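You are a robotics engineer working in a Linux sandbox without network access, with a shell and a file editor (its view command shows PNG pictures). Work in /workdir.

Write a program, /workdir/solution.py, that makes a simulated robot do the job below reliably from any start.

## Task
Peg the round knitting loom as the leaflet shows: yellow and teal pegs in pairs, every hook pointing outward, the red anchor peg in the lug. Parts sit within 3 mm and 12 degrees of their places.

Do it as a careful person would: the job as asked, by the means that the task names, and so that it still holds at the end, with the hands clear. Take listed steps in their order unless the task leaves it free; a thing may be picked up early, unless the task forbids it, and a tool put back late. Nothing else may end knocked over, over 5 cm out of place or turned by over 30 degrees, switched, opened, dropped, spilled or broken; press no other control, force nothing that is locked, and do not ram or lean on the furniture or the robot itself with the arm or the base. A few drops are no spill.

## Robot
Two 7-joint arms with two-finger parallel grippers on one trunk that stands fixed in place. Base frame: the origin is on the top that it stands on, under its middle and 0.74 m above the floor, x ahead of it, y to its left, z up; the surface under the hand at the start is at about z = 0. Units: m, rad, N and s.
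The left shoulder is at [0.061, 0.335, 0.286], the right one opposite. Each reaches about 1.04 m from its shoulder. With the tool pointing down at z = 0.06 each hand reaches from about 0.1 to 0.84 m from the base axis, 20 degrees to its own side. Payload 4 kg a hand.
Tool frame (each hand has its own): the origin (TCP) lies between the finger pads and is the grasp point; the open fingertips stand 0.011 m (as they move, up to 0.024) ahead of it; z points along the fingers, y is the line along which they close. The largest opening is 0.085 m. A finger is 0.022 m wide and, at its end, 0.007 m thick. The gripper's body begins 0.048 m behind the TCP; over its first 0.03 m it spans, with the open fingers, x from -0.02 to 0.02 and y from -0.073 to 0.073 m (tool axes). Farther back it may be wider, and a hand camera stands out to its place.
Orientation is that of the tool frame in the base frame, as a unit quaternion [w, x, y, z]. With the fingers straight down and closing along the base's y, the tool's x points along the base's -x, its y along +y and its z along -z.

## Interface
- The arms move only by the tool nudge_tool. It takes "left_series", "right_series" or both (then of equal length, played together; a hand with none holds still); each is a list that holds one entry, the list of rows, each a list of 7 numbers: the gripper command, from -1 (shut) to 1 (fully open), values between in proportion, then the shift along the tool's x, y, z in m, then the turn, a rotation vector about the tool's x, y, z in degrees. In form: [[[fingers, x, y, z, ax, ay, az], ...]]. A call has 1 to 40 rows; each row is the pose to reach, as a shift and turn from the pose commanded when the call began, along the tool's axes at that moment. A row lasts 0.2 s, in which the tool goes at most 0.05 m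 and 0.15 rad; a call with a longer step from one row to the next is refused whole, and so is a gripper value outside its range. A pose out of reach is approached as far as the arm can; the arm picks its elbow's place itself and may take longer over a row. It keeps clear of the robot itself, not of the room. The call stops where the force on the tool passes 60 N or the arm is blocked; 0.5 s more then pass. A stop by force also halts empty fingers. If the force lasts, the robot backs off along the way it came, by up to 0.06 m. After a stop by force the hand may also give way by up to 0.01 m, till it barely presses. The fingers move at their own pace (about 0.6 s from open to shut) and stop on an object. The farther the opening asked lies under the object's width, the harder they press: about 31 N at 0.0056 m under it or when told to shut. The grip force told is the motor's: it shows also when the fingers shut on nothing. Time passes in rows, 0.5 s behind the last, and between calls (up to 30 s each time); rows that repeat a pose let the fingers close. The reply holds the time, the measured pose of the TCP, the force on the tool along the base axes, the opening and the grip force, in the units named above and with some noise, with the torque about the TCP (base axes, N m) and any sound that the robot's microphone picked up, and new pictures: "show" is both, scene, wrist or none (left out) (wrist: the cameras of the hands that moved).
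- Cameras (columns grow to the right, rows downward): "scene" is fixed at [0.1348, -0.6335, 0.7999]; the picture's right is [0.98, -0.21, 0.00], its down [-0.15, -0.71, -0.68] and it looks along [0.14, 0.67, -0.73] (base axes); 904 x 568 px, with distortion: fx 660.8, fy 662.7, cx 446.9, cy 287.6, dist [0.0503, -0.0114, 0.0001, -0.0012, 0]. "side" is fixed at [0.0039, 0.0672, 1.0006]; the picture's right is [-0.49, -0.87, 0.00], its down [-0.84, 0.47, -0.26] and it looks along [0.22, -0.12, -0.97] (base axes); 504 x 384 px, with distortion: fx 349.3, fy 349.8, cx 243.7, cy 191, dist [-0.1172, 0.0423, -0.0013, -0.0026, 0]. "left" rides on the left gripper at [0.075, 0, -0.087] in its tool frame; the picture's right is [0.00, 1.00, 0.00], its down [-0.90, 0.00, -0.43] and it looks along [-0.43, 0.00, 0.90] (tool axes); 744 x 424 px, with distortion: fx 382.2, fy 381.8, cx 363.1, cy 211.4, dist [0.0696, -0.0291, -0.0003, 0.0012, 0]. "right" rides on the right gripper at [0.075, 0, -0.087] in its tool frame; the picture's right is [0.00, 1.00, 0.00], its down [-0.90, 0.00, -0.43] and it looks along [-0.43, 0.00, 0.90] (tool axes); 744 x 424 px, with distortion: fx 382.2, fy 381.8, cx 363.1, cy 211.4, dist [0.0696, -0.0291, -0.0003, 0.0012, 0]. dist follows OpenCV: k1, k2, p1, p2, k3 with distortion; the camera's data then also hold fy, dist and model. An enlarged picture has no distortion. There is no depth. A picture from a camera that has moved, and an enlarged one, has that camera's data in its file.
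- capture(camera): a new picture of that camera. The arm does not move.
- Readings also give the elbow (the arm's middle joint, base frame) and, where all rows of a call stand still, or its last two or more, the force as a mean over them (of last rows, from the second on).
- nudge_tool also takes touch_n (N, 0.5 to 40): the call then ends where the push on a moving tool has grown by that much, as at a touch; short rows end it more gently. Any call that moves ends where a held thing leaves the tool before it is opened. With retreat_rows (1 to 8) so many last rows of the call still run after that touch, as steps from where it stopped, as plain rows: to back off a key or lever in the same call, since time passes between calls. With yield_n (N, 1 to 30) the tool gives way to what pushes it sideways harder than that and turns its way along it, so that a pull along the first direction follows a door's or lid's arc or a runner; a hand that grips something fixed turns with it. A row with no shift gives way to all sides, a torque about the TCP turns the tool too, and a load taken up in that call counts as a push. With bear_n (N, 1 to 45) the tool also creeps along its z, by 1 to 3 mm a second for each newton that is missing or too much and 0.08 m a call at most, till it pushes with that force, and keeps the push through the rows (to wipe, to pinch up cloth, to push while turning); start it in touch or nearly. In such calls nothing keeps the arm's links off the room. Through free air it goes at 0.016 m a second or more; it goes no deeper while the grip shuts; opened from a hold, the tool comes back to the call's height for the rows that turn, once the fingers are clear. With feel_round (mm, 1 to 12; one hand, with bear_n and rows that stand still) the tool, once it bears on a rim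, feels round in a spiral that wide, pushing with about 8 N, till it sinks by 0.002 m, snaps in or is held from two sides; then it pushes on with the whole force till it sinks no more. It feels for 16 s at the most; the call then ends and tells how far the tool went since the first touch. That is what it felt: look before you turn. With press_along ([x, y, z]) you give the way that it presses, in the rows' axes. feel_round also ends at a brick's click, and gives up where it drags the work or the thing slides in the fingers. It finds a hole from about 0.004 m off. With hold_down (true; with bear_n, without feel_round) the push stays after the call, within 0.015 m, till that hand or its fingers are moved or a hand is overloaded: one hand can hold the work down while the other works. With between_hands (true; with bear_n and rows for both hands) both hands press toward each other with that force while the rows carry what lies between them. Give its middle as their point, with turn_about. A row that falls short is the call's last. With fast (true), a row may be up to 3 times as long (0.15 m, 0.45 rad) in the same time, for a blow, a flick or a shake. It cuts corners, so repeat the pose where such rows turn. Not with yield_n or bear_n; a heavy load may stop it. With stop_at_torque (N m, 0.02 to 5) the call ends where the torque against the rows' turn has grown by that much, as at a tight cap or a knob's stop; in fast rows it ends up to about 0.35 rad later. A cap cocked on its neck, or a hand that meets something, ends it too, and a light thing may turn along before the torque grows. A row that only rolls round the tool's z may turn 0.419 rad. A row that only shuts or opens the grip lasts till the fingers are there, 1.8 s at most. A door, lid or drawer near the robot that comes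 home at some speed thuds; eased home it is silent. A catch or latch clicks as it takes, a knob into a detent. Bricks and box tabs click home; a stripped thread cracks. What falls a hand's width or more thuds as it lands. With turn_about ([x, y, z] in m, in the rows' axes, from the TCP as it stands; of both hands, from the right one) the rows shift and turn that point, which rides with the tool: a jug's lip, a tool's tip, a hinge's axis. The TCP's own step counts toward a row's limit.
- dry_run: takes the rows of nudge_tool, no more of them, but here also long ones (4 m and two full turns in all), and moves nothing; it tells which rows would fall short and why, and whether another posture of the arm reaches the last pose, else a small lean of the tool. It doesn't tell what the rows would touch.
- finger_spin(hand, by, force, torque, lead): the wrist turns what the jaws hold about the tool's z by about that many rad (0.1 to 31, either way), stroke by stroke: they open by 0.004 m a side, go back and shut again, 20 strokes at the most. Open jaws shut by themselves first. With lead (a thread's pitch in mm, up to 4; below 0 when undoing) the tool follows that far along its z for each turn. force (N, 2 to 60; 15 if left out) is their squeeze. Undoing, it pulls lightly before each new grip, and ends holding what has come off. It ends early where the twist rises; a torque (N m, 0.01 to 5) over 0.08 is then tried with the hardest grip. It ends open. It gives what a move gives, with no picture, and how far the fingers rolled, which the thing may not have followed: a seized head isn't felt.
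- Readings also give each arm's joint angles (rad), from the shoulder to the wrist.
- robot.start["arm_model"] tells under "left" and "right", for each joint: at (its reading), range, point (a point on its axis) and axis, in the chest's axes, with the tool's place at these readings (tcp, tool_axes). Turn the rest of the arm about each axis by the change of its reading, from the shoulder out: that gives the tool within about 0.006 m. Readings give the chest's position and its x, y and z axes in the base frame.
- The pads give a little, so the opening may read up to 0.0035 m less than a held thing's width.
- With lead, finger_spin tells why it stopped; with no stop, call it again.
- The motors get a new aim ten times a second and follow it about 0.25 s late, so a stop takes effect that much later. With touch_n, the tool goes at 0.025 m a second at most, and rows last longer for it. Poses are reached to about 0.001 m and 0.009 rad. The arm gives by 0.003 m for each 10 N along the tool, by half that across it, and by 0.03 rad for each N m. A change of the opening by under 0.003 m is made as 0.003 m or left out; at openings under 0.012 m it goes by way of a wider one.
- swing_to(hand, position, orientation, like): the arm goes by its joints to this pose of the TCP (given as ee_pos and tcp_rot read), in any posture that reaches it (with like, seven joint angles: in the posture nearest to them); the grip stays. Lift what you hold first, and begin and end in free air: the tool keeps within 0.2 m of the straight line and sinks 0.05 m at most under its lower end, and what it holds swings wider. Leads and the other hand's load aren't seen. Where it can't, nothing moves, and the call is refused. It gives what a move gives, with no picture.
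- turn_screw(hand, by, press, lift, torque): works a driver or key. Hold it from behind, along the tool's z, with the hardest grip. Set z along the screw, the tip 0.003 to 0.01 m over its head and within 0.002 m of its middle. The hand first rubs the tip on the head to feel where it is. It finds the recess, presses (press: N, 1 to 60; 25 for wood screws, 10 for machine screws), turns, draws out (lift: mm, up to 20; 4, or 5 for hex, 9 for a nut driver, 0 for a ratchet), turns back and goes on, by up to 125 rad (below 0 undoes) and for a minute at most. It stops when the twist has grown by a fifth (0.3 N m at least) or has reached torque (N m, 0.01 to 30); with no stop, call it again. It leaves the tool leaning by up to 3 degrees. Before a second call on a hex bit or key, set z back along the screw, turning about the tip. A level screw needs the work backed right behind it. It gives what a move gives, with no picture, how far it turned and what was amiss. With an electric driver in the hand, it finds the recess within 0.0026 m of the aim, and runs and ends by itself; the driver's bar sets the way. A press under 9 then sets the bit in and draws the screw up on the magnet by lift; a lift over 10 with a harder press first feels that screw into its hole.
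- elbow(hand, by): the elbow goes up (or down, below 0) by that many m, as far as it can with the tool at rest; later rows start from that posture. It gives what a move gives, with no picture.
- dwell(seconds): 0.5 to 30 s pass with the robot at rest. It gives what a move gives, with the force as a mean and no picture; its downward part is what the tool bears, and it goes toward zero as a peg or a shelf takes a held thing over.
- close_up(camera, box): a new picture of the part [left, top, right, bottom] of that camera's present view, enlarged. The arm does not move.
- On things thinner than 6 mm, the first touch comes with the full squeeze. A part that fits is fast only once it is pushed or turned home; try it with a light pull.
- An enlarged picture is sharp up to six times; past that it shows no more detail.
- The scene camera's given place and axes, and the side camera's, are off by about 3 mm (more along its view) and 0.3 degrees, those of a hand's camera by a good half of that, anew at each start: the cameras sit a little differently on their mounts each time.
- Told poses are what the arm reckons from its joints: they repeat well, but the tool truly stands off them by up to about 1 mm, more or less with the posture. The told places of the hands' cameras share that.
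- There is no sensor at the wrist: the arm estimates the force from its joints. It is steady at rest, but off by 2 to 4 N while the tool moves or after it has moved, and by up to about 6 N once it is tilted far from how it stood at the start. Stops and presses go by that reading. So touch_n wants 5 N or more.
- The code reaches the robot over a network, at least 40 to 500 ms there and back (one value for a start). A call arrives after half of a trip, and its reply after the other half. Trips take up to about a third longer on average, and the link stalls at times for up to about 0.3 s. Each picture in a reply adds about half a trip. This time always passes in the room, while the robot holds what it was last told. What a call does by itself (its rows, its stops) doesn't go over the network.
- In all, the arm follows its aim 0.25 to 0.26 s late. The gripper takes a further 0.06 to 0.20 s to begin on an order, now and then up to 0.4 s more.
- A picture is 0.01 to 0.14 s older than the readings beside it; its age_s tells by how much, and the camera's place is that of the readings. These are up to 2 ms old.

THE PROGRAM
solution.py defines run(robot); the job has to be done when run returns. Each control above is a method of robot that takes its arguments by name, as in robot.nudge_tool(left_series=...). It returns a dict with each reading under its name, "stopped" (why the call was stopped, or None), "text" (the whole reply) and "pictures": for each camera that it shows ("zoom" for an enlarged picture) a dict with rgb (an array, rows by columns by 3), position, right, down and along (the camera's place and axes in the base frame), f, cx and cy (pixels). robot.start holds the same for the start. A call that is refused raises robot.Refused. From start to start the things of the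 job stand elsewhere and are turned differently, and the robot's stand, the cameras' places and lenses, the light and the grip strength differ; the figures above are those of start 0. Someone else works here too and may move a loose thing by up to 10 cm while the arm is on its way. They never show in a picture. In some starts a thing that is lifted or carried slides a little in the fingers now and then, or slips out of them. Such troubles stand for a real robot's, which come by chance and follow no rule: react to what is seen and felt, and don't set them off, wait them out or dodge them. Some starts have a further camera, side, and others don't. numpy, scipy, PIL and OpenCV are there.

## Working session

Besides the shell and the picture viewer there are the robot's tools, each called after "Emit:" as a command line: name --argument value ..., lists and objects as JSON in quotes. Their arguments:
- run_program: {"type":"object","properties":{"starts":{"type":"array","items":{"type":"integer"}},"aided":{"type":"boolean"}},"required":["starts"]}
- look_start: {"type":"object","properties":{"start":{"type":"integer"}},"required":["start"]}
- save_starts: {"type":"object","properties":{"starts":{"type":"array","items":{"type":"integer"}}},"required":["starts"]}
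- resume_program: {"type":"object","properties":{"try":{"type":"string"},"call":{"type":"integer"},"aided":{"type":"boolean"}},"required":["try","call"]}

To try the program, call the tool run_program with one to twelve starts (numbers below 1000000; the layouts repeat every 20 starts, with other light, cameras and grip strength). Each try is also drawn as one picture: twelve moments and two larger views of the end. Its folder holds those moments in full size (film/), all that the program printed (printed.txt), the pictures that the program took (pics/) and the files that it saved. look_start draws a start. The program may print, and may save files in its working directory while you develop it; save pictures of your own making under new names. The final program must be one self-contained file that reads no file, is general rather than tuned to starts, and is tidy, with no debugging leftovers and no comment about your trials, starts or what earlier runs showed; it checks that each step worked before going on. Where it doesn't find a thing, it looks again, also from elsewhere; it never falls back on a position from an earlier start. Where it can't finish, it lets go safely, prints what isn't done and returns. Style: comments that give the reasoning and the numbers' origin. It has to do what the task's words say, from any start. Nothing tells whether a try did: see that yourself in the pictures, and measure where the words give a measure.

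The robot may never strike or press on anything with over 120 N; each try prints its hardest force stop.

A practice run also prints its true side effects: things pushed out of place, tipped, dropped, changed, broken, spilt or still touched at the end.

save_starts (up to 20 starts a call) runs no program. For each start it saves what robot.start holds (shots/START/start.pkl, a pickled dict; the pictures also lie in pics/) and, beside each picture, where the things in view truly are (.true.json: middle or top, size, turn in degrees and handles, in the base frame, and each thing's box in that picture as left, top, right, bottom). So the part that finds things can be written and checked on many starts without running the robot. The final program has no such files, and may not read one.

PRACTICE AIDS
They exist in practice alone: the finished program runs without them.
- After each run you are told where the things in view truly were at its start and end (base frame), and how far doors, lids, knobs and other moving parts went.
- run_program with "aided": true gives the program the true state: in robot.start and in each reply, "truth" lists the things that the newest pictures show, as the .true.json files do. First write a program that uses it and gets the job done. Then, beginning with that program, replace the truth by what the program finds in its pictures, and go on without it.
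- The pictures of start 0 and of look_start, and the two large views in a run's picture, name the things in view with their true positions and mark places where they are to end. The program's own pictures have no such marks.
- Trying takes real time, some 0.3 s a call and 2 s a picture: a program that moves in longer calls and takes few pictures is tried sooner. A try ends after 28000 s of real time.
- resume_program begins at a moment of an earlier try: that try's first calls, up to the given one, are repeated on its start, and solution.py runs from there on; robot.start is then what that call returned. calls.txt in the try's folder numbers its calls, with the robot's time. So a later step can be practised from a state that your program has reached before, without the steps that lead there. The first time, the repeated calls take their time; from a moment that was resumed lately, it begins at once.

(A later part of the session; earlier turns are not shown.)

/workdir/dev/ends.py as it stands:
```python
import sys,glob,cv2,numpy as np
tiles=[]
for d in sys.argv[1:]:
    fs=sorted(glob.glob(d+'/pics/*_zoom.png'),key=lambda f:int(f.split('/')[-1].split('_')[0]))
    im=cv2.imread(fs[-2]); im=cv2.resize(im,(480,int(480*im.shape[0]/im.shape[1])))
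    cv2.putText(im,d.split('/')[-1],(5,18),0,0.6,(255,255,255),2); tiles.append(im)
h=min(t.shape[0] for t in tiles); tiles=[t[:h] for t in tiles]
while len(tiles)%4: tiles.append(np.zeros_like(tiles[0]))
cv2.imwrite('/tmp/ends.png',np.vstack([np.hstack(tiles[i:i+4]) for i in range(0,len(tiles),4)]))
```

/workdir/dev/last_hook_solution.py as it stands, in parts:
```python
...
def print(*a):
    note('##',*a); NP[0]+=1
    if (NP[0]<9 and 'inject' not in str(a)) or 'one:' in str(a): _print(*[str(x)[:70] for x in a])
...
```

View /tmp/ends.png

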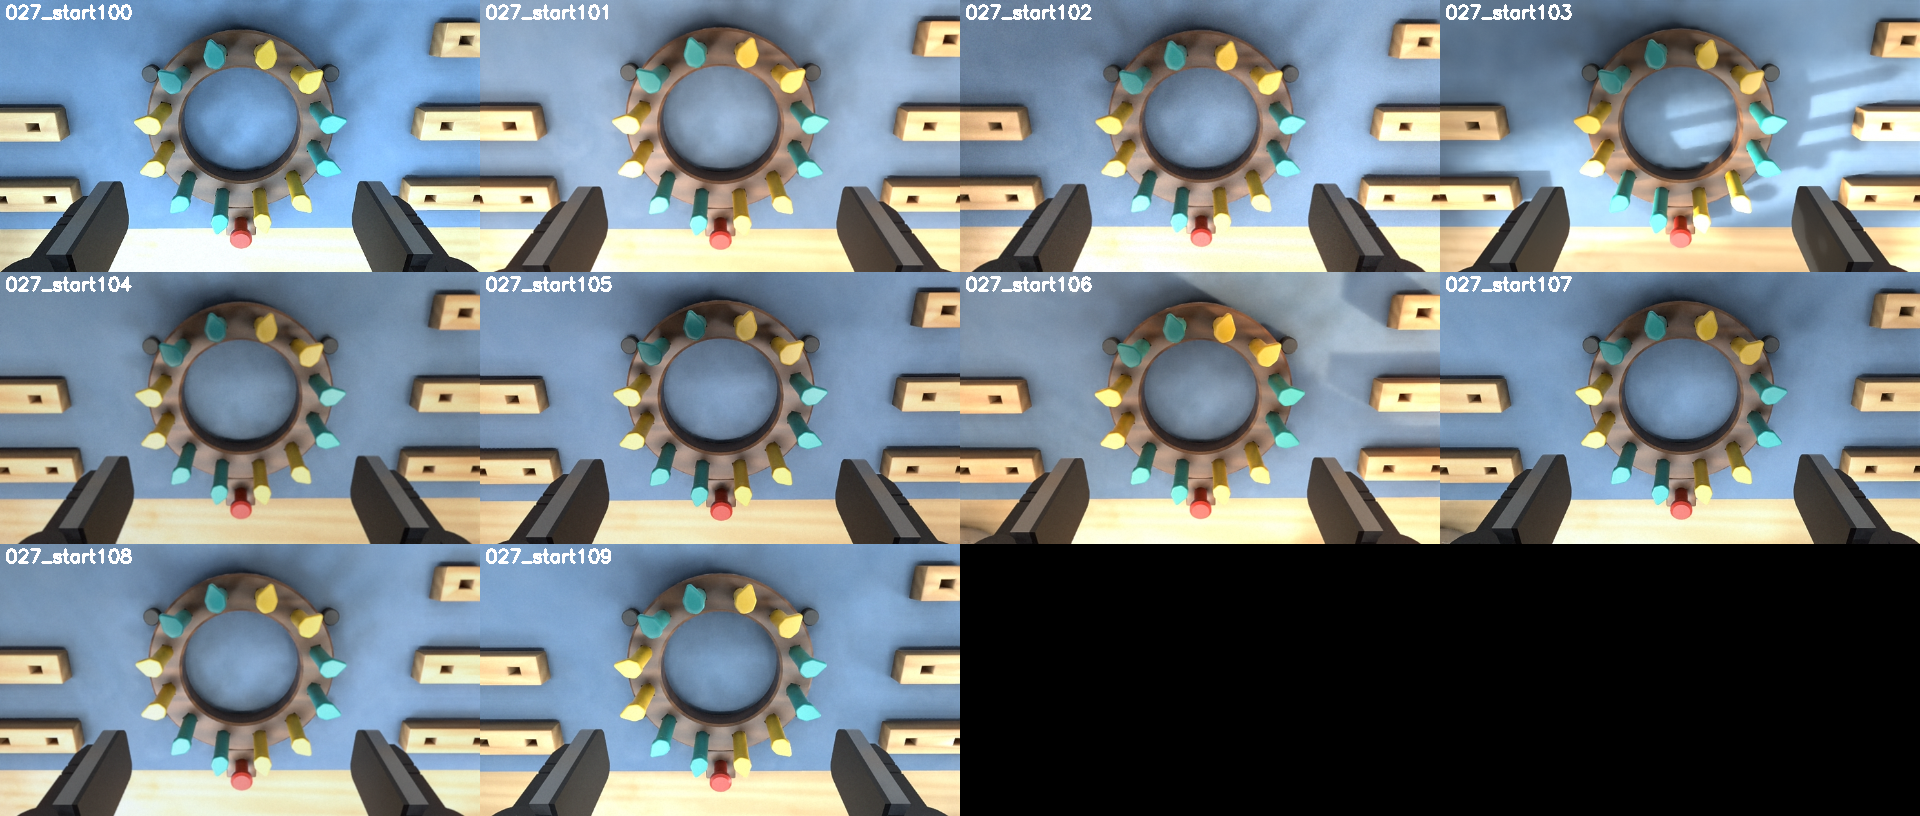

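View /workdir/runs/027_start108/film.png

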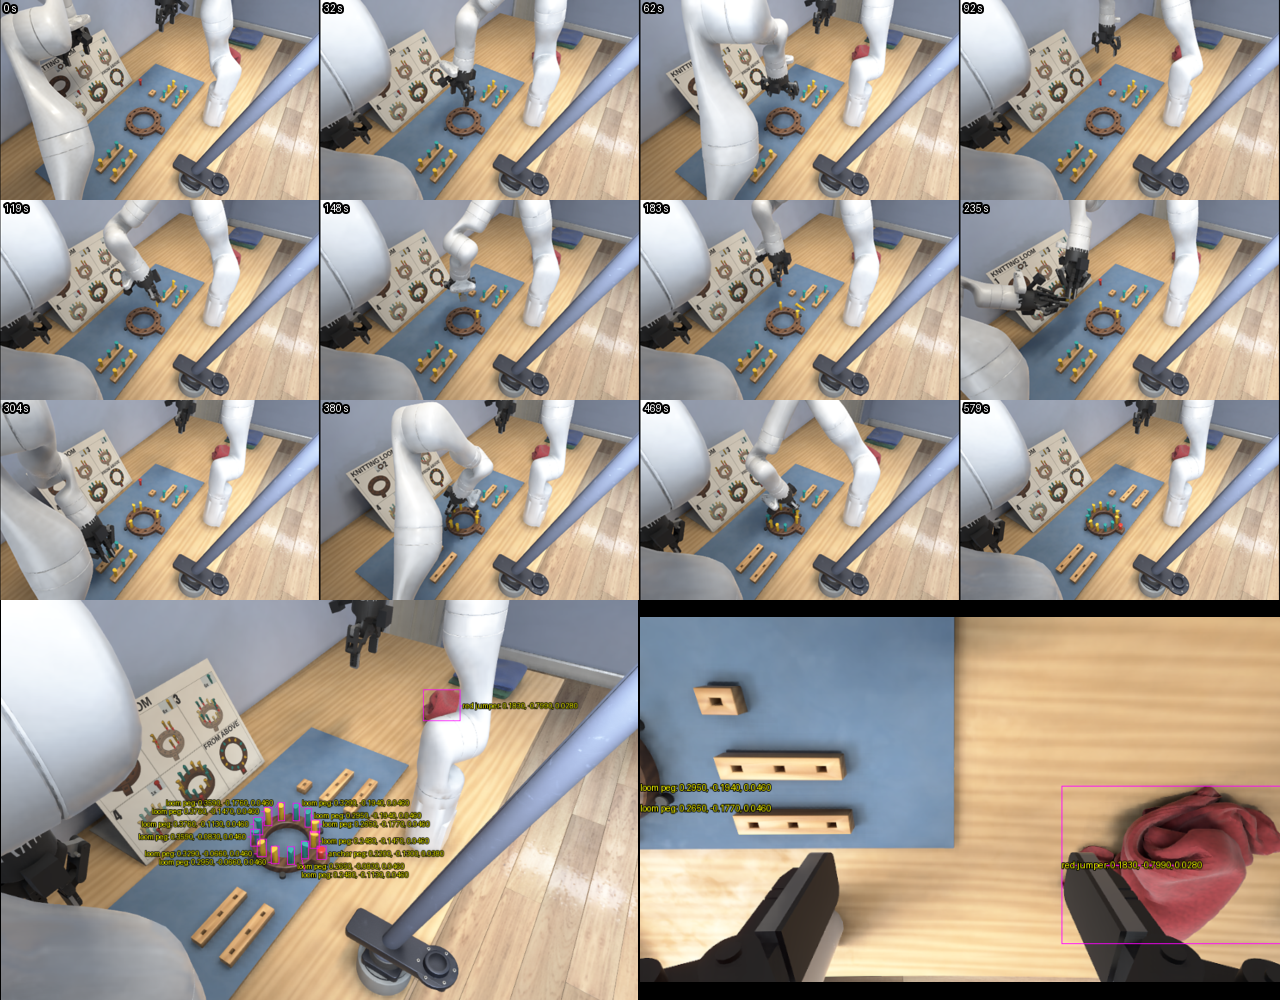

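```bash
cd /workdir && python3 - <<'E'
for s in (106,107):
    L=[l.split() for l in open(f'runs/027_start{s}/calls.txt')]
    print(s,''.join({'swing_to':'S','close_up':'c','nudge_tool':'n'}[l[-1]] for l in L))
E
```

```text
106 SScScSScScSScScScScScSScScScScScSScScScSScScSScScScScScScnSncnnnnncncnnnncnncnnSncnnnnncncnnnncnncnnSncnnnncncnnnncnncnnSSncnnnncncnnnncnncnnSncnnnncncnnnncnncnnSncnnnncncnnnncnncnnSncnnnncncnnnncnncnnSncnnnnncncnnnncnncnnSncnnnncncnnnncnncnnSSncnnnncncnnnncnncnnSncnnnncncnnnncnncnnSncnnnnncncnnnncnncnnSncnnnnncncnnnncnncnnScScScS
107 SScScSScScSScScScScScSScScScScScSScScScnSncnnnnncncnnnncnncnnSncnnnnncncnnnncnncnnSncnnnncncnnnncnncnnSSncnnnncncnnnncnncnnSncnnnncncnnnncnncnnSncnnnncncnnnncnncnnSncnnnncncnnnncnncnnSncnnnnncncnnnncnncnnSncnnnncncnnnncnncnnSSncnnnncncnnnncnncnnSncnnnnncncnnnncnncnnSncnnnncncnnnncnncnnSncnnnnncncnnnncnncnnScScScS
```

Emit:
run_program --starts '[110,111,112,113,114,115,116,117,118,119]'

```text
start 110: the program ran to its end; ended at 497 s after 315 calls; force stops 0; side effects: none; picture: runs/028_start110/film.png
truly, at the start (base frame, m): loom peg middle [0.24, -0.25, 0.042], turned -90.0 degrees; loom peg middle [0.24, 0.145, 0.042], turned -90.0 degrees; loom peg middle [0.31, 0.145, 0.042], turned -90.0 degrees; loom peg middle [0.31, -0.205, 0.042], turned -90.0 degrees; loom peg middle [0.31, 0.235, 0.042], turned -90.0 degrees; loom peg middle [0.31, -0.25, 0.042], turned -90.0 degrees; loom peg middle [0.24, 0.19, 0.042], turned -90.0 degrees; loom peg middle [0.24, -0.205, 0.042], turned -90.0 degrees; loom peg middle [0.31, -0.295, 0.042], turned -90.0 degrees; loom peg middle [0.24, 0.235, 0.042], turned -90.0 degrees; loom peg middle [0.24, -0.295, 0.042], turned -90.0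 degrees; loom peg middle [0.31, 0.19, 0.042], turned -90.0 degrees; anchor peg middle [0.455, 0.002, 0.03], turned -40.0 degrees; knitting loom leaflet middle [0.635, -0.03, 0.133], turned -90.0 degrees; loom project board middle [0.357, -0.03, 0.014], turned -90.0 degrees; loom ring middle [0.298, -0.03, 0.02], turned -90.0 degrees
truly, at the end (base frame, m): loom peg middle [0.248, -0.047, 0.046], turned -75.0 degrees; loom peg middle [0.295, 0.034, 0.046], turned -163.0 degrees; loom peg middle [0.359, 0.017, 0.046], turned 135.0 degrees; loom peg middle [0.248, -0.013, 0.046], turned -105.0 degrees; loom peg middle [0.329, 0.034, 0.046], turned 165.0 degrees; loom peg middle [0.359, -0.077, 0.046], turned 45.0 degrees; loom peg middle [0.265, 0.017, 0.046], turned -135.0 degrees; loom peg middle [0.295, -0.094, 0.046], turned -15.0 degrees; loom peg middle [0.265, -0.077, 0.046], turned -46.0 degrees; loom peg middle [0.376, -0.047, 0.046], turned 75.0 degrees; loom peg middle [0.329, -0.094, 0.046], turned 14.0 degrees; loom peg middle [0.376, -0.013, 0.046], turned 105.0 degrees; anchor peg middle [0.22, -0.03, 0.038], turned 89.0 degrees; red jumper middle [0.183, -0.699, 0.028], its own corners (two of the hem, then the upper outer ends) [[0.192, -0.606, 0.005], [0.236, -0.811, 0.002], [0.173, -0.72, 0.001], [0.161, -0.707, 0.001]], the middle of its top edge [0.255, -0.723, 0.002], 15% lying open
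Done: all 13 pegs are seen in their sockets.

start 111: the program ran to its end; ended at 659 s after 344 calls; force stops 0; side effects: none; picture: runs/028_start111/film.png
truly, at the start (base frame, m): loom peg middle [0.24, -0.25, 0.042], turned -90.0 degrees; loom peg middle [0.24, 0.145, 0.042], turned -90.0 degrees; loom peg middle [0.31, 0.145, 0.042], turned -90.0 degrees; loom peg middle [0.31, -0.205, 0.042], turned -90.0 degrees; loom peg middle [0.31, 0.235, 0.042], turned -90.0 degrees; loom peg middle [0.31, -0.25, 0.042], turned -90.0 degrees; loom peg middle [0.24, 0.19, 0.042], turned -90.0 degrees; loom peg middle [0.24, -0.205, 0.042], turned -90.0 degrees; loom peg middle [0.31, -0.295, 0.042], turned -90.0 degrees; loom peg middle [0.24, 0.235, 0.042], turned -90.0 degrees; loom peg middle [0.24, -0.295, 0.042], turned -90.0 degrees; loom peg middle [0.31, 0.19, 0.042], turned -90.0 degrees; anchor peg middle [0.458, -0.036, 0.03], turned 25.0 degrees; knitting loom leaflet middle [0.635, -0.03, 0.133], turned -90.0 degrees; loom project board middle [0.357, -0.03, 0.014], turned -90.0 degrees; loom ring middle [0.298, -0.03, 0.02], turned -90.0 degrees
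truly, at the end (base frame, m): loom peg middle [0.265, -0.076, 0.046], turned -46.0 degrees; loom peg middle [0.376, -0.047, 0.046], turned 75.0 degrees; loom peg middle [0.376, -0.013, 0.046], turned 105.0 degrees; loom peg middle [0.329, -0.094, 0.046], turned 15.0 degrees; loom peg middle [0.329, 0.034, 0.046], turned 167.0 degrees; loom peg middle [0.359, -0.077, 0.046], turned 46.0 degrees; loom peg middle [0.359, 0.017, 0.046], turned 135.0 degrees; loom peg middle [0.295, -0.094, 0.046], turned -15.0 degrees; loom peg middle [0.248, -0.047, 0.046], turned -75.0 degrees; loom peg middle [0.295, 0.034, 0.046], turned -164.0 degrees; loom peg middle [0.248, -0.013, 0.046], turned -104.0 degrees; loom peg middle [0.265, 0.017, 0.046], turned -135.0 degrees; anchor peg middle [0.22, -0.03, 0.038], turned -90.0 degrees; red jumper middle [0.183, -0.699, 0.028], its own corners (two of the hem, then the upper outer ends) [[0.192, -0.606, 0.005], [0.236, -0.811, 0.002], [0.173, -0.72, 0.001], [0.161, -0.707, 0.001]], the middle of its top edge [0.255, -0.723, 0.002], 15% lying open
Setback: stopped in row 13 (right hand): the held thing left the tool; the commanded pose is now the measured one
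Done: all 13 pegs are seen in their sockets.

start 112: the program ran to its end; ended at 499 s after 314 calls; force stops 0; side effects: none; picture: runs/028_start112/film.png
truly, at the start (base frame, m): loom peg middle [0.24, -0.25, 0.042], turned -90.0 degrees; loom peg middle [0.24, 0.145, 0.042], turned -90.0 degrees; loom peg middle [0.31, 0.145, 0.042], turned -90.0 degrees; loom peg middle [0.31, -0.205, 0.042], turned -90.0 degrees; loom peg middle [0.31, 0.235, 0.042], turned -90.0 degrees; loom peg middle [0.31, -0.25, 0.042], turned -90.0 degrees; loom peg middle [0.24, 0.19, 0.042], turned -90.0 degrees; loom peg middle [0.24, -0.205, 0.042], turned -90.0 degrees; loom peg middle [0.31, -0.295, 0.042], turned -90.0 degrees; loom peg middle [0.24, 0.235, 0.042], turned -90.0 degrees; loom peg middle [0.24, -0.295, 0.042], turned -90.0 degrees; loom peg middle [0.31, 0.19, 0.042], turned -90.0 degrees; anchor peg middle [0.434, -0.034, 0.03], turned 6.0 degrees; knitting loom leaflet middle [0.635, -0.03, 0.133], turned -90.0 degrees; loom project board middle [0.357, -0.03, 0.014], turned -90.0 degrees; loom ring middle [0.298, -0.03, 0.02], turned -90.0 degrees
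truly, at the end (base frame, m): loom peg middle [0.248, -0.047, 0.046], turned -75.0 degrees; loom peg middle [0.295, 0.034, 0.046], turned -165.0 degrees; loom peg middle [0.359, 0.017, 0.046], turned 135.0 degrees; loom peg middle [0.329, -0.094, 0.046], turned 15.0 degrees; loom peg middle [0.376, -0.047, 0.046], turned 75.0 degrees; loom peg middle [0.359, -0.077, 0.046], turned 46.0 degrees; loom peg middle [0.376, -0.013, 0.046], turned 105.0 degrees; loom peg middle [0.248, -0.013, 0.046], turned -104.0 degrees; loom peg middle [0.265, -0.077, 0.046], turned -45.0 degrees; loom peg middle [0.329, 0.034, 0.046], turned 165.0 degrees; loom peg middle [0.295, -0.094, 0.046], turned -15.0 degrees; loom peg middle [0.265, 0.017, 0.046], turned -135.0 degrees; anchor peg middle [0.22, -0.03, 0.038], turned 90.0 degrees; red jumper middle [0.183, -0.699, 0.028], its own corners (two of the hem, then the upper outer ends) [[0.192, -0.606, 0.005], [0.236, -0.811, 0.002], [0.173, -0.72, 0.001], [0.161, -0.707, 0.001]], the middle of its top edge [0.255, -0.723, 0.002], 15% lying open
Done: all 13 pegs are seen in their sockets.

start 113: the program ran to its end; ended at 563 s after 315 calls; force stops 0; side effects: none; picture: runs/028_start113/film.png
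truly, at the start (base frame, m): loom peg middle [0.19, -0.25, 0.042], turned -90.0 degrees; loom peg middle [0.19, 0.145, 0.042], turned -90.0 degrees; loom peg middle [0.26, 0.145, 0.042], turned -90.0 degrees; loom peg middle [0.26, -0.205, 0.042], turned -90.0 degrees; loom peg middle [0.26, 0.235, 0.042], turned -90.0 degrees; loom peg middle [0.26, -0.25, 0.042], turned -90.0 degrees; loom peg middle [0.19, 0.19, 0.042], turned -90.0 degrees; loom peg middle [0.19, -0.205, 0.042], turned -90.0 degrees; loom peg middle [0.26, -0.295, 0.042], turned -90.0 degrees; loom peg middle [0.19, 0.235, 0.042], turned -90.0 degrees; loom peg middle [0.19, -0.295, 0.042], turned -90.0 degrees; loom peg middle [0.26, 0.19, 0.042], turned -90.0 degrees; anchor peg middle [0.379, -0.005, 0.03], turned -18.0 degrees; knitting loom leaflet middle [0.585, -0.03, 0.133], turned -90.0 degrees; loom project board middle [0.307, -0.03, 0.014], turned -90.0 degrees; loom ring middle [0.248, -0.03, 0.02], turned -90.0 degrees
truly, at the end (base frame, m): loom peg middle [0.215, -0.077, 0.046], turned -47.0 degrees; loom peg middle [0.326, -0.047, 0.046], turned 75.0 degrees; loom peg middle [0.326, -0.013, 0.046], turned 105.0 degrees; loom peg middle [0.279, -0.094, 0.046], turned 15.0 degrees; loom peg middle [0.279, 0.034, 0.046], turned 165.0 degrees; loom peg middle [0.198, -0.047, 0.046], turned -76.0 degrees; loom peg middle [0.309, 0.017, 0.046], turned 135.0 degrees; loom peg middle [0.198, -0.013, 0.046], turned -104.0 degrees; loom peg middle [0.309, -0.077, 0.046], turned 45.0 degrees; loom peg middle [0.245, 0.034, 0.046], turned -164.0 degrees; loom peg middle [0.245, -0.094, 0.046], turned -16.0 degrees; loom peg middle [0.215, 0.017, 0.046], turned -135.0 degrees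; anchor peg middle [0.17, -0.03, 0.038], turned 90.0 degrees; red jumper middle [0.133, -0.699, 0.028], its own corners (two of the hem, then the upper outer ends) [[0.142, -0.606, 0.005], [0.186, -0.811, 0.002], [0.123, -0.72, 0.001], [0.111, -0.707, 0.001]], the middle of its top edge [0.205, -0.724, 0.002], 15% lying open
Done: all 13 pegs are seen in their sockets.

start 114: the program ran to its end; ended at 534 s after 312 calls; force stops 0; side effects: none; picture: runs/028_start114/film.png
truly, at the start (base frame, m): loom peg middle [0.19, -0.15, 0.042], turned -90.0 degrees; loom peg middle [0.19, 0.245, 0.042], turned -90.0 degrees; loom peg middle [0.26, 0.245, 0.042], turned -90.0 degrees; loom peg middle [0.26, -0.105, 0.042], turned -90.0 degrees; loom peg middle [0.26, 0.335, 0.042], turned -90.0 degrees; loom peg middle [0.26, -0.15, 0.042], turned -90.0 degrees; loom peg middle [0.19, 0.29, 0.042], turned -90.0 degrees; loom peg middle [0.19, -0.105, 0.042], turned -90.0 degrees; loom peg middle [0.26, -0.195, 0.042], turned -90.0 degrees; loom peg middle [0.19, 0.335, 0.042], turned -90.0 degrees; loom peg middle [0.19, -0.195, 0.042], turned -90.0 degrees; loom peg middle [0.26, 0.29, 0.042], turned -90.0 degrees; anchor peg middle [0.372, 0.106, 0.03], turned -165.0 degrees; knitting loom leaflet middle [0.585, 0.07, 0.133], turned -90.0 degrees; loom ring middle [0.248, 0.07, 0.02], turned -90.0 degrees; loom project board middle [0.307, 0.07, 0.014], turned -90.0 degrees
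truly, at the end (base frame, m): loom peg middle [0.215, 0.023, 0.046], turned -45.0 degrees; loom peg middle [0.245, 0.134, 0.046], turned -165.0 degrees; loom peg middle [0.309, 0.117, 0.046], turned 135.0 degrees; loom peg middle [0.279, 0.006, 0.046], turned 15.0 degrees; loom peg middle [0.198, 0.053, 0.046], turned -75.0 degrees; loom peg middle [0.326, 0.053, 0.046], turned 76.0 degrees; loom peg middle [0.198, 0.087, 0.046], turned -104.0 degrees; loom peg middle [0.245, 0.006, 0.046], turned -15.0 degrees; loom peg middle [0.309, 0.023, 0.046], turned 45.0 degrees; loom peg middle [0.279, 0.134, 0.046], turned 165.0 degrees; loom peg middle [0.326, 0.087, 0.046], turned 105.0 degrees; loom peg middle [0.215, 0.117, 0.046], turned -135.0 degrees; anchor peg middle [0.17, 0.07, 0.038], turned -91.0 degrees; red jumper middle [0.133, -0.599, 0.028], its own corners (two of the hem, then the upper outer ends) [[0.142, -0.506, 0.005], [0.186, -0.711, 0.002], [0.123, -0.62, 0.001], [0.111, -0.607, 0.001]], the middle of its top edge [0.205, -0.624, 0.002], 15% lying open
Done: all 13 pegs are seen in their sockets.

start 115: the program ran to its end; ended at 515 s after 313 calls; force stops 0; side effects: none; picture: runs/028_start115/film.png
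truly, at the start (base frame, m): loom peg middle [0.24, -0.3, 0.042], turned -90.0 degrees; loom peg middle [0.24, 0.095, 0.042], turned -90.0 degrees; loom peg middle [0.31, 0.095, 0.042], turned -90.0 degrees; loom peg middle [0.31, -0.255, 0.042], turned -90.0 degrees; loom peg middle [0.31, 0.185, 0.042], turned -90.0 degrees; loom peg middle [0.31, -0.3, 0.042], turned -90.0 degrees; loom peg middle [0.24, 0.14, 0.042], turned -90.0 degrees; loom peg middle [0.24, -0.255, 0.042], turned -90.0 degrees; loom peg middle [0.31, -0.345, 0.042], turned -90.0 degrees; loom peg middle [0.24, 0.185, 0.042], turned -90.0 degrees; loom peg middle [0.24, -0.345, 0.042], turned -90.0 degrees; loom peg middle [0.31, 0.14, 0.042], turned -90.0 degrees; anchor peg middle [0.421, -0.237, 0.03], turned -152.0 degrees; knitting loom leaflet middle [0.635, -0.08, 0.133], turned -90.0 degrees; loom project board middle [0.357, -0.08, 0.014], turned -90.0 degrees; loom ring middle [0.298, -0.08, 0.02], turned -90.0 degrees
truly, at the end (base frame, m): loom peg middle [0.248, -0.097, 0.046], turned -74.0 degrees; loom peg middle [0.376, -0.097, 0.046], turned 75.0 degrees; loom peg middle [0.359, -0.033, 0.046], turned 135.0 degrees; loom peg middle [0.295, -0.144, 0.046], turned -15.0 degrees; loom peg middle [0.329, -0.016, 0.046], turned 165.0 degrees; loom peg middle [0.359, -0.127, 0.046], turned 45.0 degrees; loom peg middle [0.376, -0.063, 0.046], turned 105.0 degrees; loom peg middle [0.248, -0.063, 0.046], turned -104.0 degrees; loom peg middle [0.266, -0.127, 0.046], turned -45.0 degrees; loom peg middle [0.295, -0.016, 0.046], turned -165.0 degrees; loom peg middle [0.329, -0.144, 0.046], turned 15.0 degrees; loom peg middle [0.265, -0.033, 0.046], turned -135.0 degrees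; anchor peg middle [0.22, -0.08, 0.038], turned 91.0 degrees; red jumper middle [0.183, -0.749, 0.028], its own corners (two of the hem, then the upper outer ends) [[0.192, -0.656, 0.005], [0.236, -0.861, 0.002], [0.173, -0.77, 0.001], [0.161, -0.757, 0.001]], the middle of its top edge [0.255, -0.773, 0.002], 15% lying open
Done: all 13 pegs are seen in their sockets.

start 116: the program ran to its end; ended at 586 s after 313 calls; force stops 0; side effects: none; picture: runs/028_start116/film.png
truly, at the start (base frame, m): loom peg middle [0.24, -0.3, 0.042], turned -90.0 degrees; loom peg middle [0.24, 0.095, 0.042], turned -90.0 degrees; loom peg middle [0.31, 0.095, 0.042], turned -90.0 degrees; loom peg middle [0.31, -0.255, 0.042], turned -90.0 degrees; loom peg middle [0.31, 0.185, 0.042], turned -90.0 degrees; loom peg middle [0.31, -0.3, 0.042], turned -90.0 degrees; loom peg middle [0.24, 0.14, 0.042], turned -90.0 degrees; loom peg middle [0.24, -0.255, 0.042], turned -90.0 degrees; loom peg middle [0.31, -0.345, 0.042], turned -90.0 degrees; loom peg middle [0.24, 0.185, 0.042], turned -90.0 degrees; loom peg middle [0.24, -0.345, 0.042], turned -90.0 degrees; loom peg middle [0.31, 0.14, 0.042], turned -90.0 degrees; anchor peg middle [0.35, -0.281, 0.03], turned -14.0 degrees; knitting loom leaflet middle [0.635, -0.08, 0.133], turned -90.0 degrees; loom project board middle [0.357, -0.08, 0.014], turned -90.0 degrees; loom ring middle [0.298, -0.08, 0.02], turned -90.0 degrees
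truly, at the end (base frame, m): loom peg middle [0.265, -0.127, 0.046], turned -46.0 degrees; loom peg middle [0.295, -0.016, 0.046], turned -163.0 degrees; loom peg middle [0.265, -0.033, 0.046], turned -135.0 degrees; loom peg middle [0.329, -0.144, 0.046], turned 16.0 degrees; loom peg middle [0.329, -0.016, 0.046], turned 166.0 degrees; loom peg middle [0.359, -0.127, 0.046], turned 45.0 degrees; loom peg middle [0.359, -0.033, 0.046], turned 135.0 degrees; loom peg middle [0.248, -0.063, 0.046], turned -103.0 degrees; loom peg middle [0.248, -0.097, 0.046], turned -76.0 degrees; loom peg middle [0.376, -0.097, 0.046], turned 75.0 degrees; loom peg middle [0.295, -0.144, 0.046], turned -16.0 degrees; loom peg middle [0.376, -0.063, 0.046], turned 105.0 degrees; anchor peg middle [0.22, -0.08, 0.038], turned 90.0 degrees; red jumper middle [0.183, -0.749, 0.028], its own corners (two of the hem, then the upper outer ends) [[0.192, -0.656, 0.005], [0.236, -0.861, 0.002], [0.173, -0.77, 0.001], [0.161, -0.757, 0.001]], the middle of its top edge [0.255, -0.773, 0.002], 15% lying open
Done: all 13 pegs are seen in their sockets.

start 117: the program ran to its end; ended at 563 s after 344 calls; force stops 0; side effects: none; picture: runs/028_start117/film.png
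truly, at the start (base frame, m): loom peg middle [0.19, -0.3, 0.042], turned -90.0 degrees; loom peg middle [0.19, 0.095, 0.042], turned -90.0 degrees; loom peg middle [0.26, 0.095, 0.042], turned -90.0 degrees; loom peg middle [0.26, -0.255, 0.042], turned -90.0 degrees; loom peg middle [0.26, 0.185, 0.042], turned -90.0 degrees; loom peg middle [0.26, -0.3, 0.042], turned -90.0 degrees; loom peg middle [0.19, 0.14, 0.042], turned -90.0 degrees; loom peg middle [0.19, -0.255, 0.042], turned -90.0 degrees; loom peg middle [0.26, -0.345, 0.042], turned -90.0 degrees; loom peg middle [0.19, 0.185, 0.042], turned -90.0 degrees; loom peg middle [0.19, -0.345, 0.042], turned -90.0 degrees; loom peg middle [0.26, 0.14, 0.042], turned -90.0 degrees; anchor peg middle [0.424, -0.271, 0.03], turned 146.0 degrees; knitting loom leaflet middle [0.583, -0.095, 0.133], turned -90.0 degrees; loom project board middle [0.307, -0.08, 0.014], turned -90.0 degrees; loom ring middle [0.248, -0.08, 0.02], turned -90.0 degrees
truly, at the end (base frame, m): loom peg middle [0.198, -0.097, 0.046], turned -75.0 degrees; loom peg middle [0.245, -0.016, 0.046], turned -164.0 degrees; loom peg middle [0.326, -0.063, 0.046], turned 105.0 degrees; loom peg middle [0.279, -0.144, 0.046], turned 15.0 degrees; loom peg middle [0.279, -0.016, 0.046], turned 165.0 degrees; loom peg middle [0.309, -0.127, 0.046], turned 45.0 degrees; loom peg middle [0.309, -0.033, 0.046], turned 135.0 degrees; loom peg middle [0.245, -0.144, 0.046], turned -15.0 degrees; loom peg middle [0.215, -0.127, 0.046], turned -45.0 degrees; loom peg middle [0.326, -0.097, 0.046], turned 75.0 degrees; loom peg middle [0.198, -0.063, 0.046], turned -104.0 degrees; loom peg middle [0.215, -0.033, 0.046], turned -135.0 degrees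; anchor peg middle [0.17, -0.08, 0.038], turned 91.0 degrees; red jumper middle [0.133, -0.749, 0.028], its own corners (two of the hem, then the upper outer ends) [[0.142, -0.656, 0.005], [0.186, -0.861, 0.002], [0.123, -0.77, 0.001], [0.111, -0.757, 0.001]], the middle of its top edge [0.205, -0.774, 0.002], 15% lying open
Setback: stopped in row 19 (left hand): the held thing left the tool; the commanded pose is now the measured one
Done: all 13 pegs are seen in their sockets.

start 118: the program ran to its end; ended at 608 s after 314 calls; force stops 0; side effects: none; picture: runs/028_start118/film.png
truly, at the start (base frame, m): loom peg middle [0.24, -0.25, 0.042], turned -90.0 degrees; loom peg middle [0.24, 0.145, 0.042], turned -90.0 degrees; loom peg middle [0.31, 0.145, 0.042], turned -90.0 degrees; loom peg middle [0.31, -0.205, 0.042], turned -90.0 degrees; loom peg middle [0.31, 0.235, 0.042], turned -90.0 degrees; loom peg middle [0.31, -0.25, 0.042], turned -90.0 degrees; loom peg middle [0.24, 0.19, 0.042], turned -90.0 degrees; loom peg middle [0.24, -0.205, 0.042], turned -90.0 degrees; loom peg middle [0.31, -0.295, 0.042], turned -90.0 degrees; loom peg middle [0.24, 0.235, 0.042], turned -90.0 degrees; loom peg middle [0.24, -0.295, 0.042], turned -90.0 degrees; loom peg middle [0.31, 0.19, 0.042], turned -90.0 degrees; anchor peg middle [0.425, 0.128, 0.03], turned -136.0 degrees; knitting loom leaflet middle [0.635, -0.03, 0.133], turned -90.0 degrees; loom project board middle [0.357, -0.03, 0.014], turned -90.0 degrees; loom ring middle [0.298, -0.03, 0.02], turned -90.0 degrees
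truly, at the end (base frame, m): loom peg middle [0.359, -0.077, 0.046], turned 46.0 degrees; loom peg middle [0.295, 0.034, 0.046], turned -164.0 degrees; loom peg middle [0.265, 0.017, 0.046], turned -135.0 degrees; loom peg middle [0.248, -0.013, 0.046], turned -105.0 degrees; loom peg middle [0.376, -0.047, 0.046], turned 75.0 degrees; loom peg middle [0.265, -0.077, 0.046], turned -45.0 degrees; loom peg middle [0.359, 0.017, 0.046], turned 135.0 degrees; loom peg middle [0.295, -0.094, 0.046], turned -15.0 degrees; loom peg middle [0.248, -0.047, 0.046], turned -75.0 degrees; loom peg middle [0.329, 0.034, 0.046], turned 165.0 degrees; loom peg middle [0.329, -0.094, 0.046], turned 15.0 degrees; loom peg middle [0.376, -0.013, 0.046], turned 105.0 degrees; anchor peg middle [0.22, -0.03, 0.038], turned -88.0 degrees; red jumper middle [0.183, -0.699, 0.028], its own corners (two of the hem, then the upper outer ends) [[0.192, -0.606, 0.005], [0.235, -0.811, 0.002], [0.172, -0.72, 0.001], [0.16, -0.707, 0.001]], the middle of its top edge [0.255, -0.724, 0.002], 15% lying open
Done: all 13 pegs are seen in their sockets.

start 119: the program ran to its end; ended at 496 s after 314 calls; force stops 0; side effects: none; picture: runs/028_start119/film.png
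truly, at the start (base frame, m): loom peg middle [0.24, -0.25, 0.042], turned -90.0 degrees; loom peg middle [0.24, 0.145, 0.042], turned -90.0 degrees; loom peg middle [0.31, 0.145, 0.042], turned -90.0 degrees; loom peg middle [0.31, -0.205, 0.042], turned -90.0 degrees; loom peg middle [0.31, 0.235, 0.042], turned -90.0 degrees; loom peg middle [0.31, -0.25, 0.042], turned -90.0 degrees; loom peg middle [0.24, 0.19, 0.042], turned -90.0 degrees; loom peg middle [0.24, -0.205, 0.042], turned -90.0 degrees; loom peg middle [0.31, -0.295, 0.042], turned -90.0 degrees; loom peg middle [0.24, 0.235, 0.042], turned -90.0 degrees; loom peg middle [0.24, -0.295, 0.042], turned -90.0 degrees; loom peg middle [0.31, 0.19, 0.042], turned -90.0 degrees; anchor peg middle [0.428, -0.034, 0.03], turned -5.0 degrees; knitting loom leaflet middle [0.635, -0.03, 0.133], turned -90.0 degrees; loom project board middle [0.357, -0.03, 0.014], turned -90.0 degrees; loom ring middle [0.298, -0.03, 0.02], turned -90.0 degrees
truly, at the end (base frame, m): loom peg middle [0.376, -0.047, 0.046], turned 78.0 degrees; loom peg middle [0.295, 0.034, 0.046], turned -165.0 degrees; loom peg middle [0.295, -0.094, 0.046], turned -16.0 degrees; loom peg middle [0.265, 0.017, 0.046], turned -135.0 degrees; loom peg middle [0.248, -0.047, 0.046], turned -75.0 degrees; loom peg middle [0.265, -0.077, 0.046], turned -46.0 degrees; loom peg middle [0.359, 0.017, 0.046], turned 135.0 degrees; loom peg middle [0.329, -0.094, 0.046], turned 14.0 degrees; loom peg middle [0.359, -0.077, 0.046], turned 45.0 degrees; loom peg middle [0.329, 0.034, 0.046], turned 168.0 degrees; loom peg middle [0.248, -0.013, 0.046], turned -104.0 degrees; loom peg middle [0.376, -0.013, 0.046], turned 105.0 degrees;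 anchor peg middle [0.22, -0.03, 0.038], turned 89.0 degrees; red jumper middle [0.183, -0.699, 0.028], its own corners (two of the hem, then the upper outer ends) [[0.192, -0.606, 0.005], [0.235, -0.811, 0.002], [0.172, -0.72, 0.001], [0.16, -0.707, 0.001]], the middle of its top edge [0.255, -0.724, 0.002], 15% lying open
Done: all 13 pegs are seen in their sockets.
```

```bash
cd /workdir && python3 - <<'E'
import glob,cv2,numpy as np
fs=sorted(glob.glob('runs/027_start106/pics/*_zoom.png'),key=lambda f:int(f.split('/')[-1].split('_')[0]))[:26]
tiles=[]
for i,f in enumerate(fs):
    im=cv2.resize(cv2.imread(f),(380,216)); cv2.putText(im,str(i),(5,18),0,0.6,(255,255,255),2); tiles.append(im)
while len(tiles)%5: tiles.append(np.zeros_like(tiles[0]))
cv2.imwrite('/tmp/s.png',np.vstack([np.hstack(tiles[i:i+5]) for i in range(0,len(tiles),5)]))
E
python3 dev/ends.py runs/028_start11?
```

```text
(no output)
```

View /tmp/s.png

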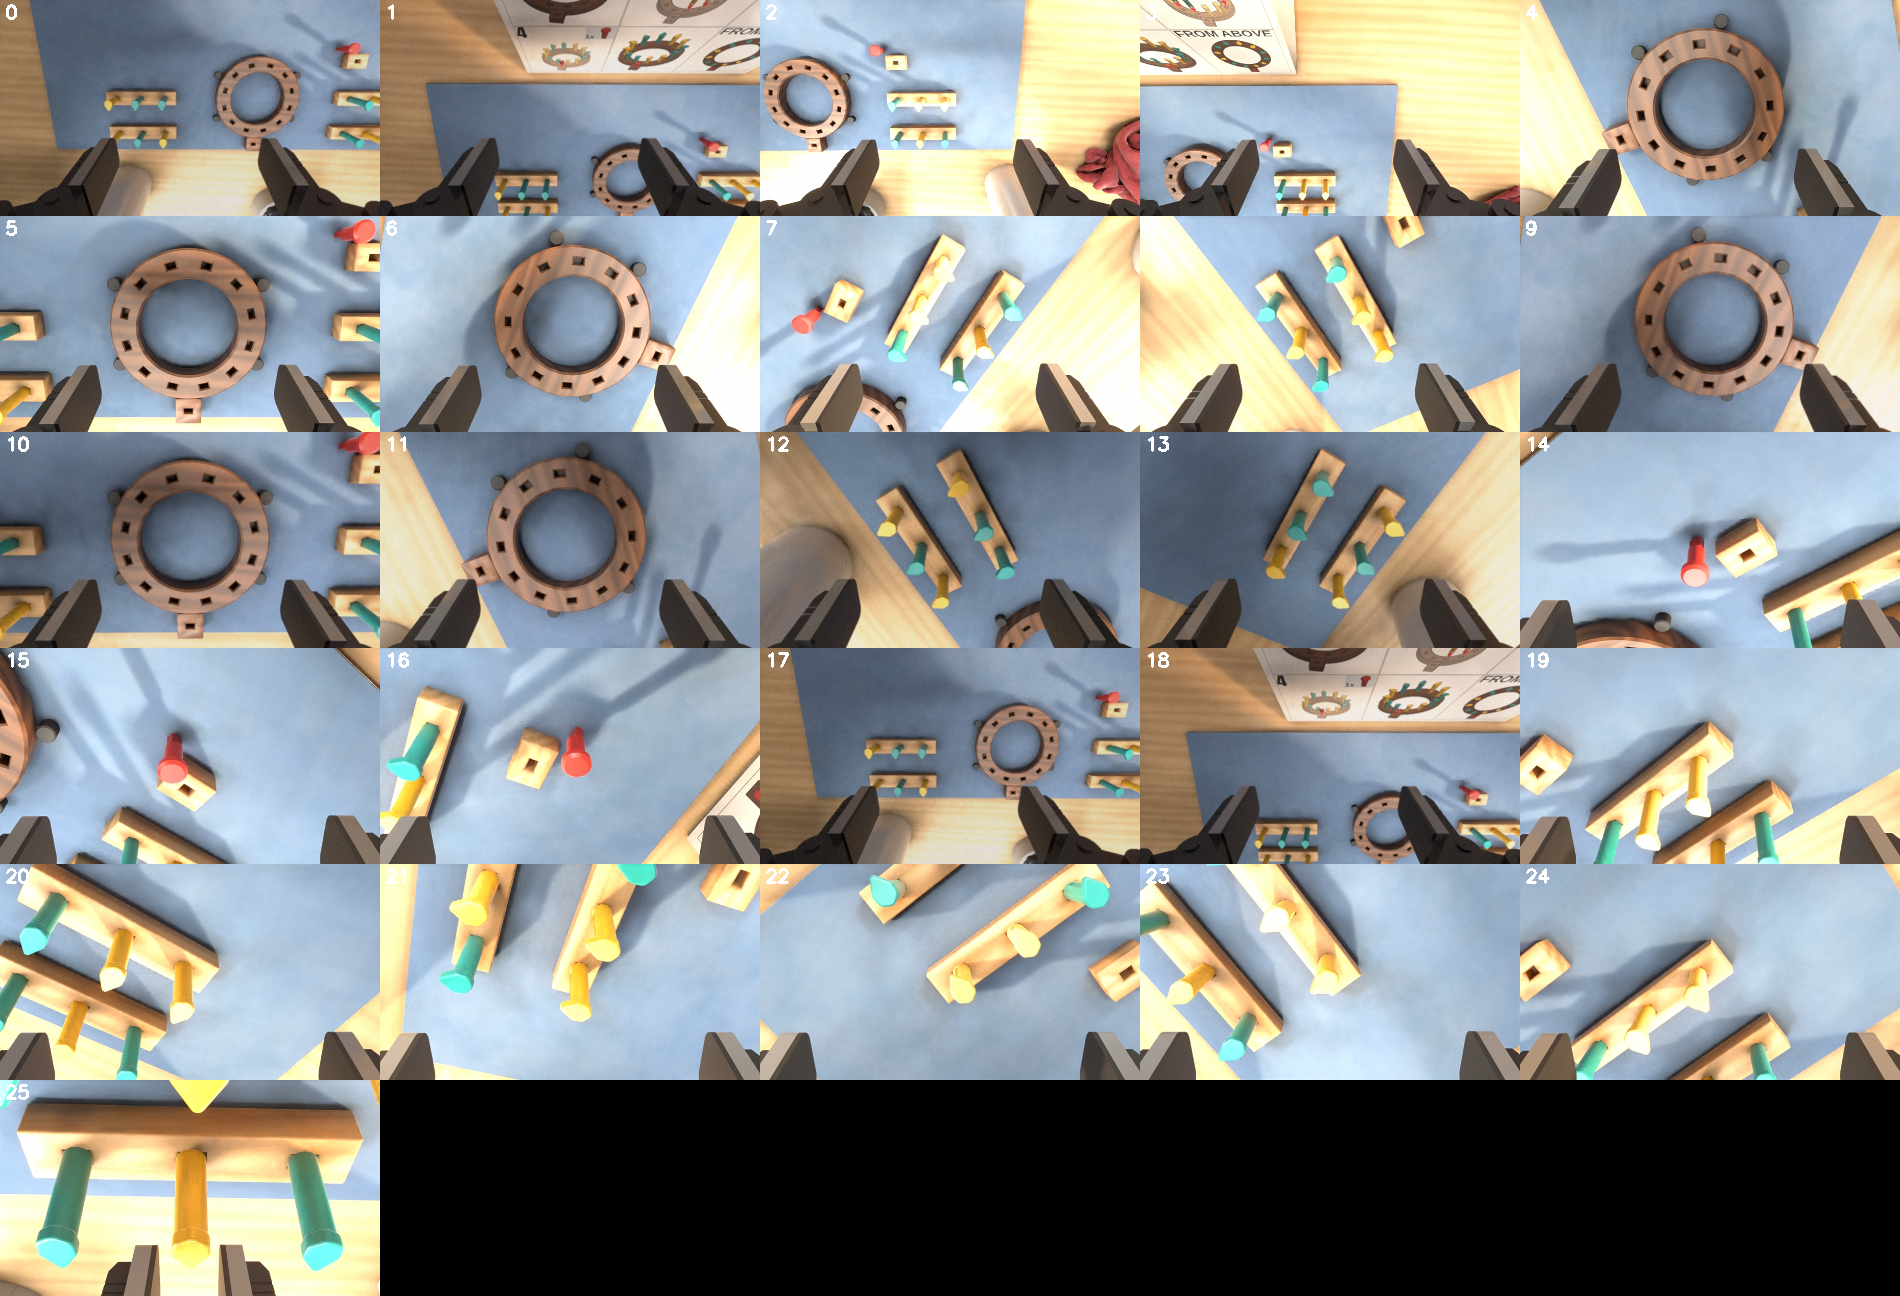

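View /tmp/ends.png

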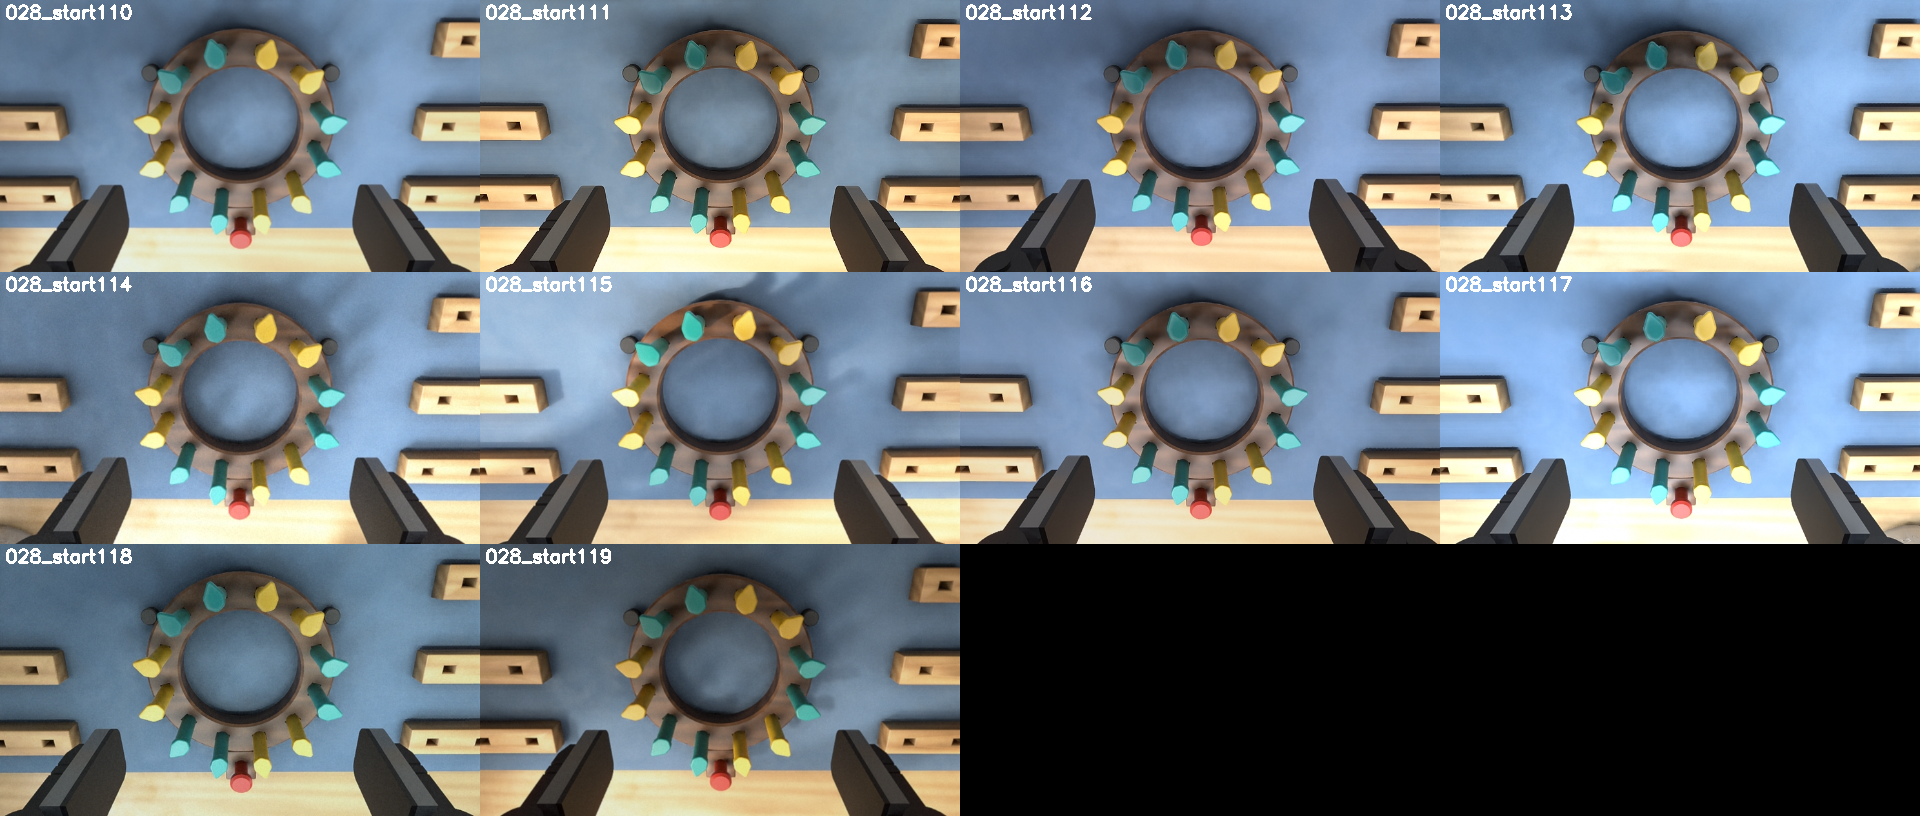

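Emit:
save_starts --starts '[200,201,202,203,204,205,206,207,208,209,210,211,212,213,214,215,216,217,218,219]'

```text
shots/200: start.pkl, pics/000_scene.true.json, pics/000_right.true.json, pics/000_left.true.json, pics/000_side.true.json
shots/201: start.pkl, pics/000_scene.true.json, pics/000_right.true.json, pics/000_left.true.json, pics/000_side.true.json
shots/202: start.pkl, pics/000_scene.true.json, pics/000_right.true.json, pics/000_left.true.json, pics/000_side.true.json
shots/203: start.pkl, pics/000_scene.true.json, pics/000_right.true.json, pics/000_left.true.json, pics/000_side.true.json
shots/204: start.pkl, pics/000_scene.true.json, pics/000_right.true.json, pics/000_left.true.json, pics/000_side.true.json
shots/205: start.pkl, pics/000_scene.true.json, pics/000_right.true.json, pics/000_left.true.json, pics/000_side.true.json
shots/206: start.pkl, pics/000_scene.true.json, pics/000_right.true.json, pics/000_left.true.json, pics/000_side.true.json
shots/207: start.pkl, pics/000_scene.true.json, pics/000_right.true.json, pics/000_left.true.json, pics/000_side.true.json
shots/208: start.pkl, pics/000_scene.true.json, pics/000_right.true.json, pics/000_left.true.json, pics/000_side.true.json
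shots/209: start.pkl, pics/000_scene.true.json, pics/000_right.true.json, pics/000_left.true.json, pics/000_side.true.json
shots/210: start.pkl, pics/000_scene.true.json, pics/000_right.true.json, pics/000_left.true.json, pics/000_side.true.json
shots/211: start.pkl, pics/000_scene.true.json, pics/000_right.true.json, pics/000_left.true.json, pics/000_side.true.json
shots/212: start.pkl, pics/000_scene.true.json, pics/000_right.true.json, pics/000_left.true.json, pics/000_side.true.json
shots/213: start.pkl, pics/000_scene.true.json, pics/000_right.true.json, pics/000_left.true.json, pics/000_side.true.json
shots/214: start.pkl, pics/000_scene.true.json, pics/000_right.true.json, pics/000_left.true.json, pics/000_side.true.json
shots/215: start.pkl, pics/000_scene.true.json, pics/000_right.true.json, pics/000_left.true.json, pics/000_side.true.json
shots/216: start.pkl, pics/000_scene.true.json, pics/000_right.true.json, pics/000_left.true.json, pics/000_side.true.json
shots/217: start.pkl, pics/000_scene.true.json, pics/000_right.true.json, pics/000_left.true.json, pics/000_side.true.json
shots/218: start.pkl, pics/000_scene.true.json, pics/000_right.true.json, pics/000_left.true.json, pics/000_side.true.json
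shots/219: start.pkl, pics/000_scene.true.json, pics/000_right.true.json, pics/000_left.true.json, pics/000_side.true.json
```

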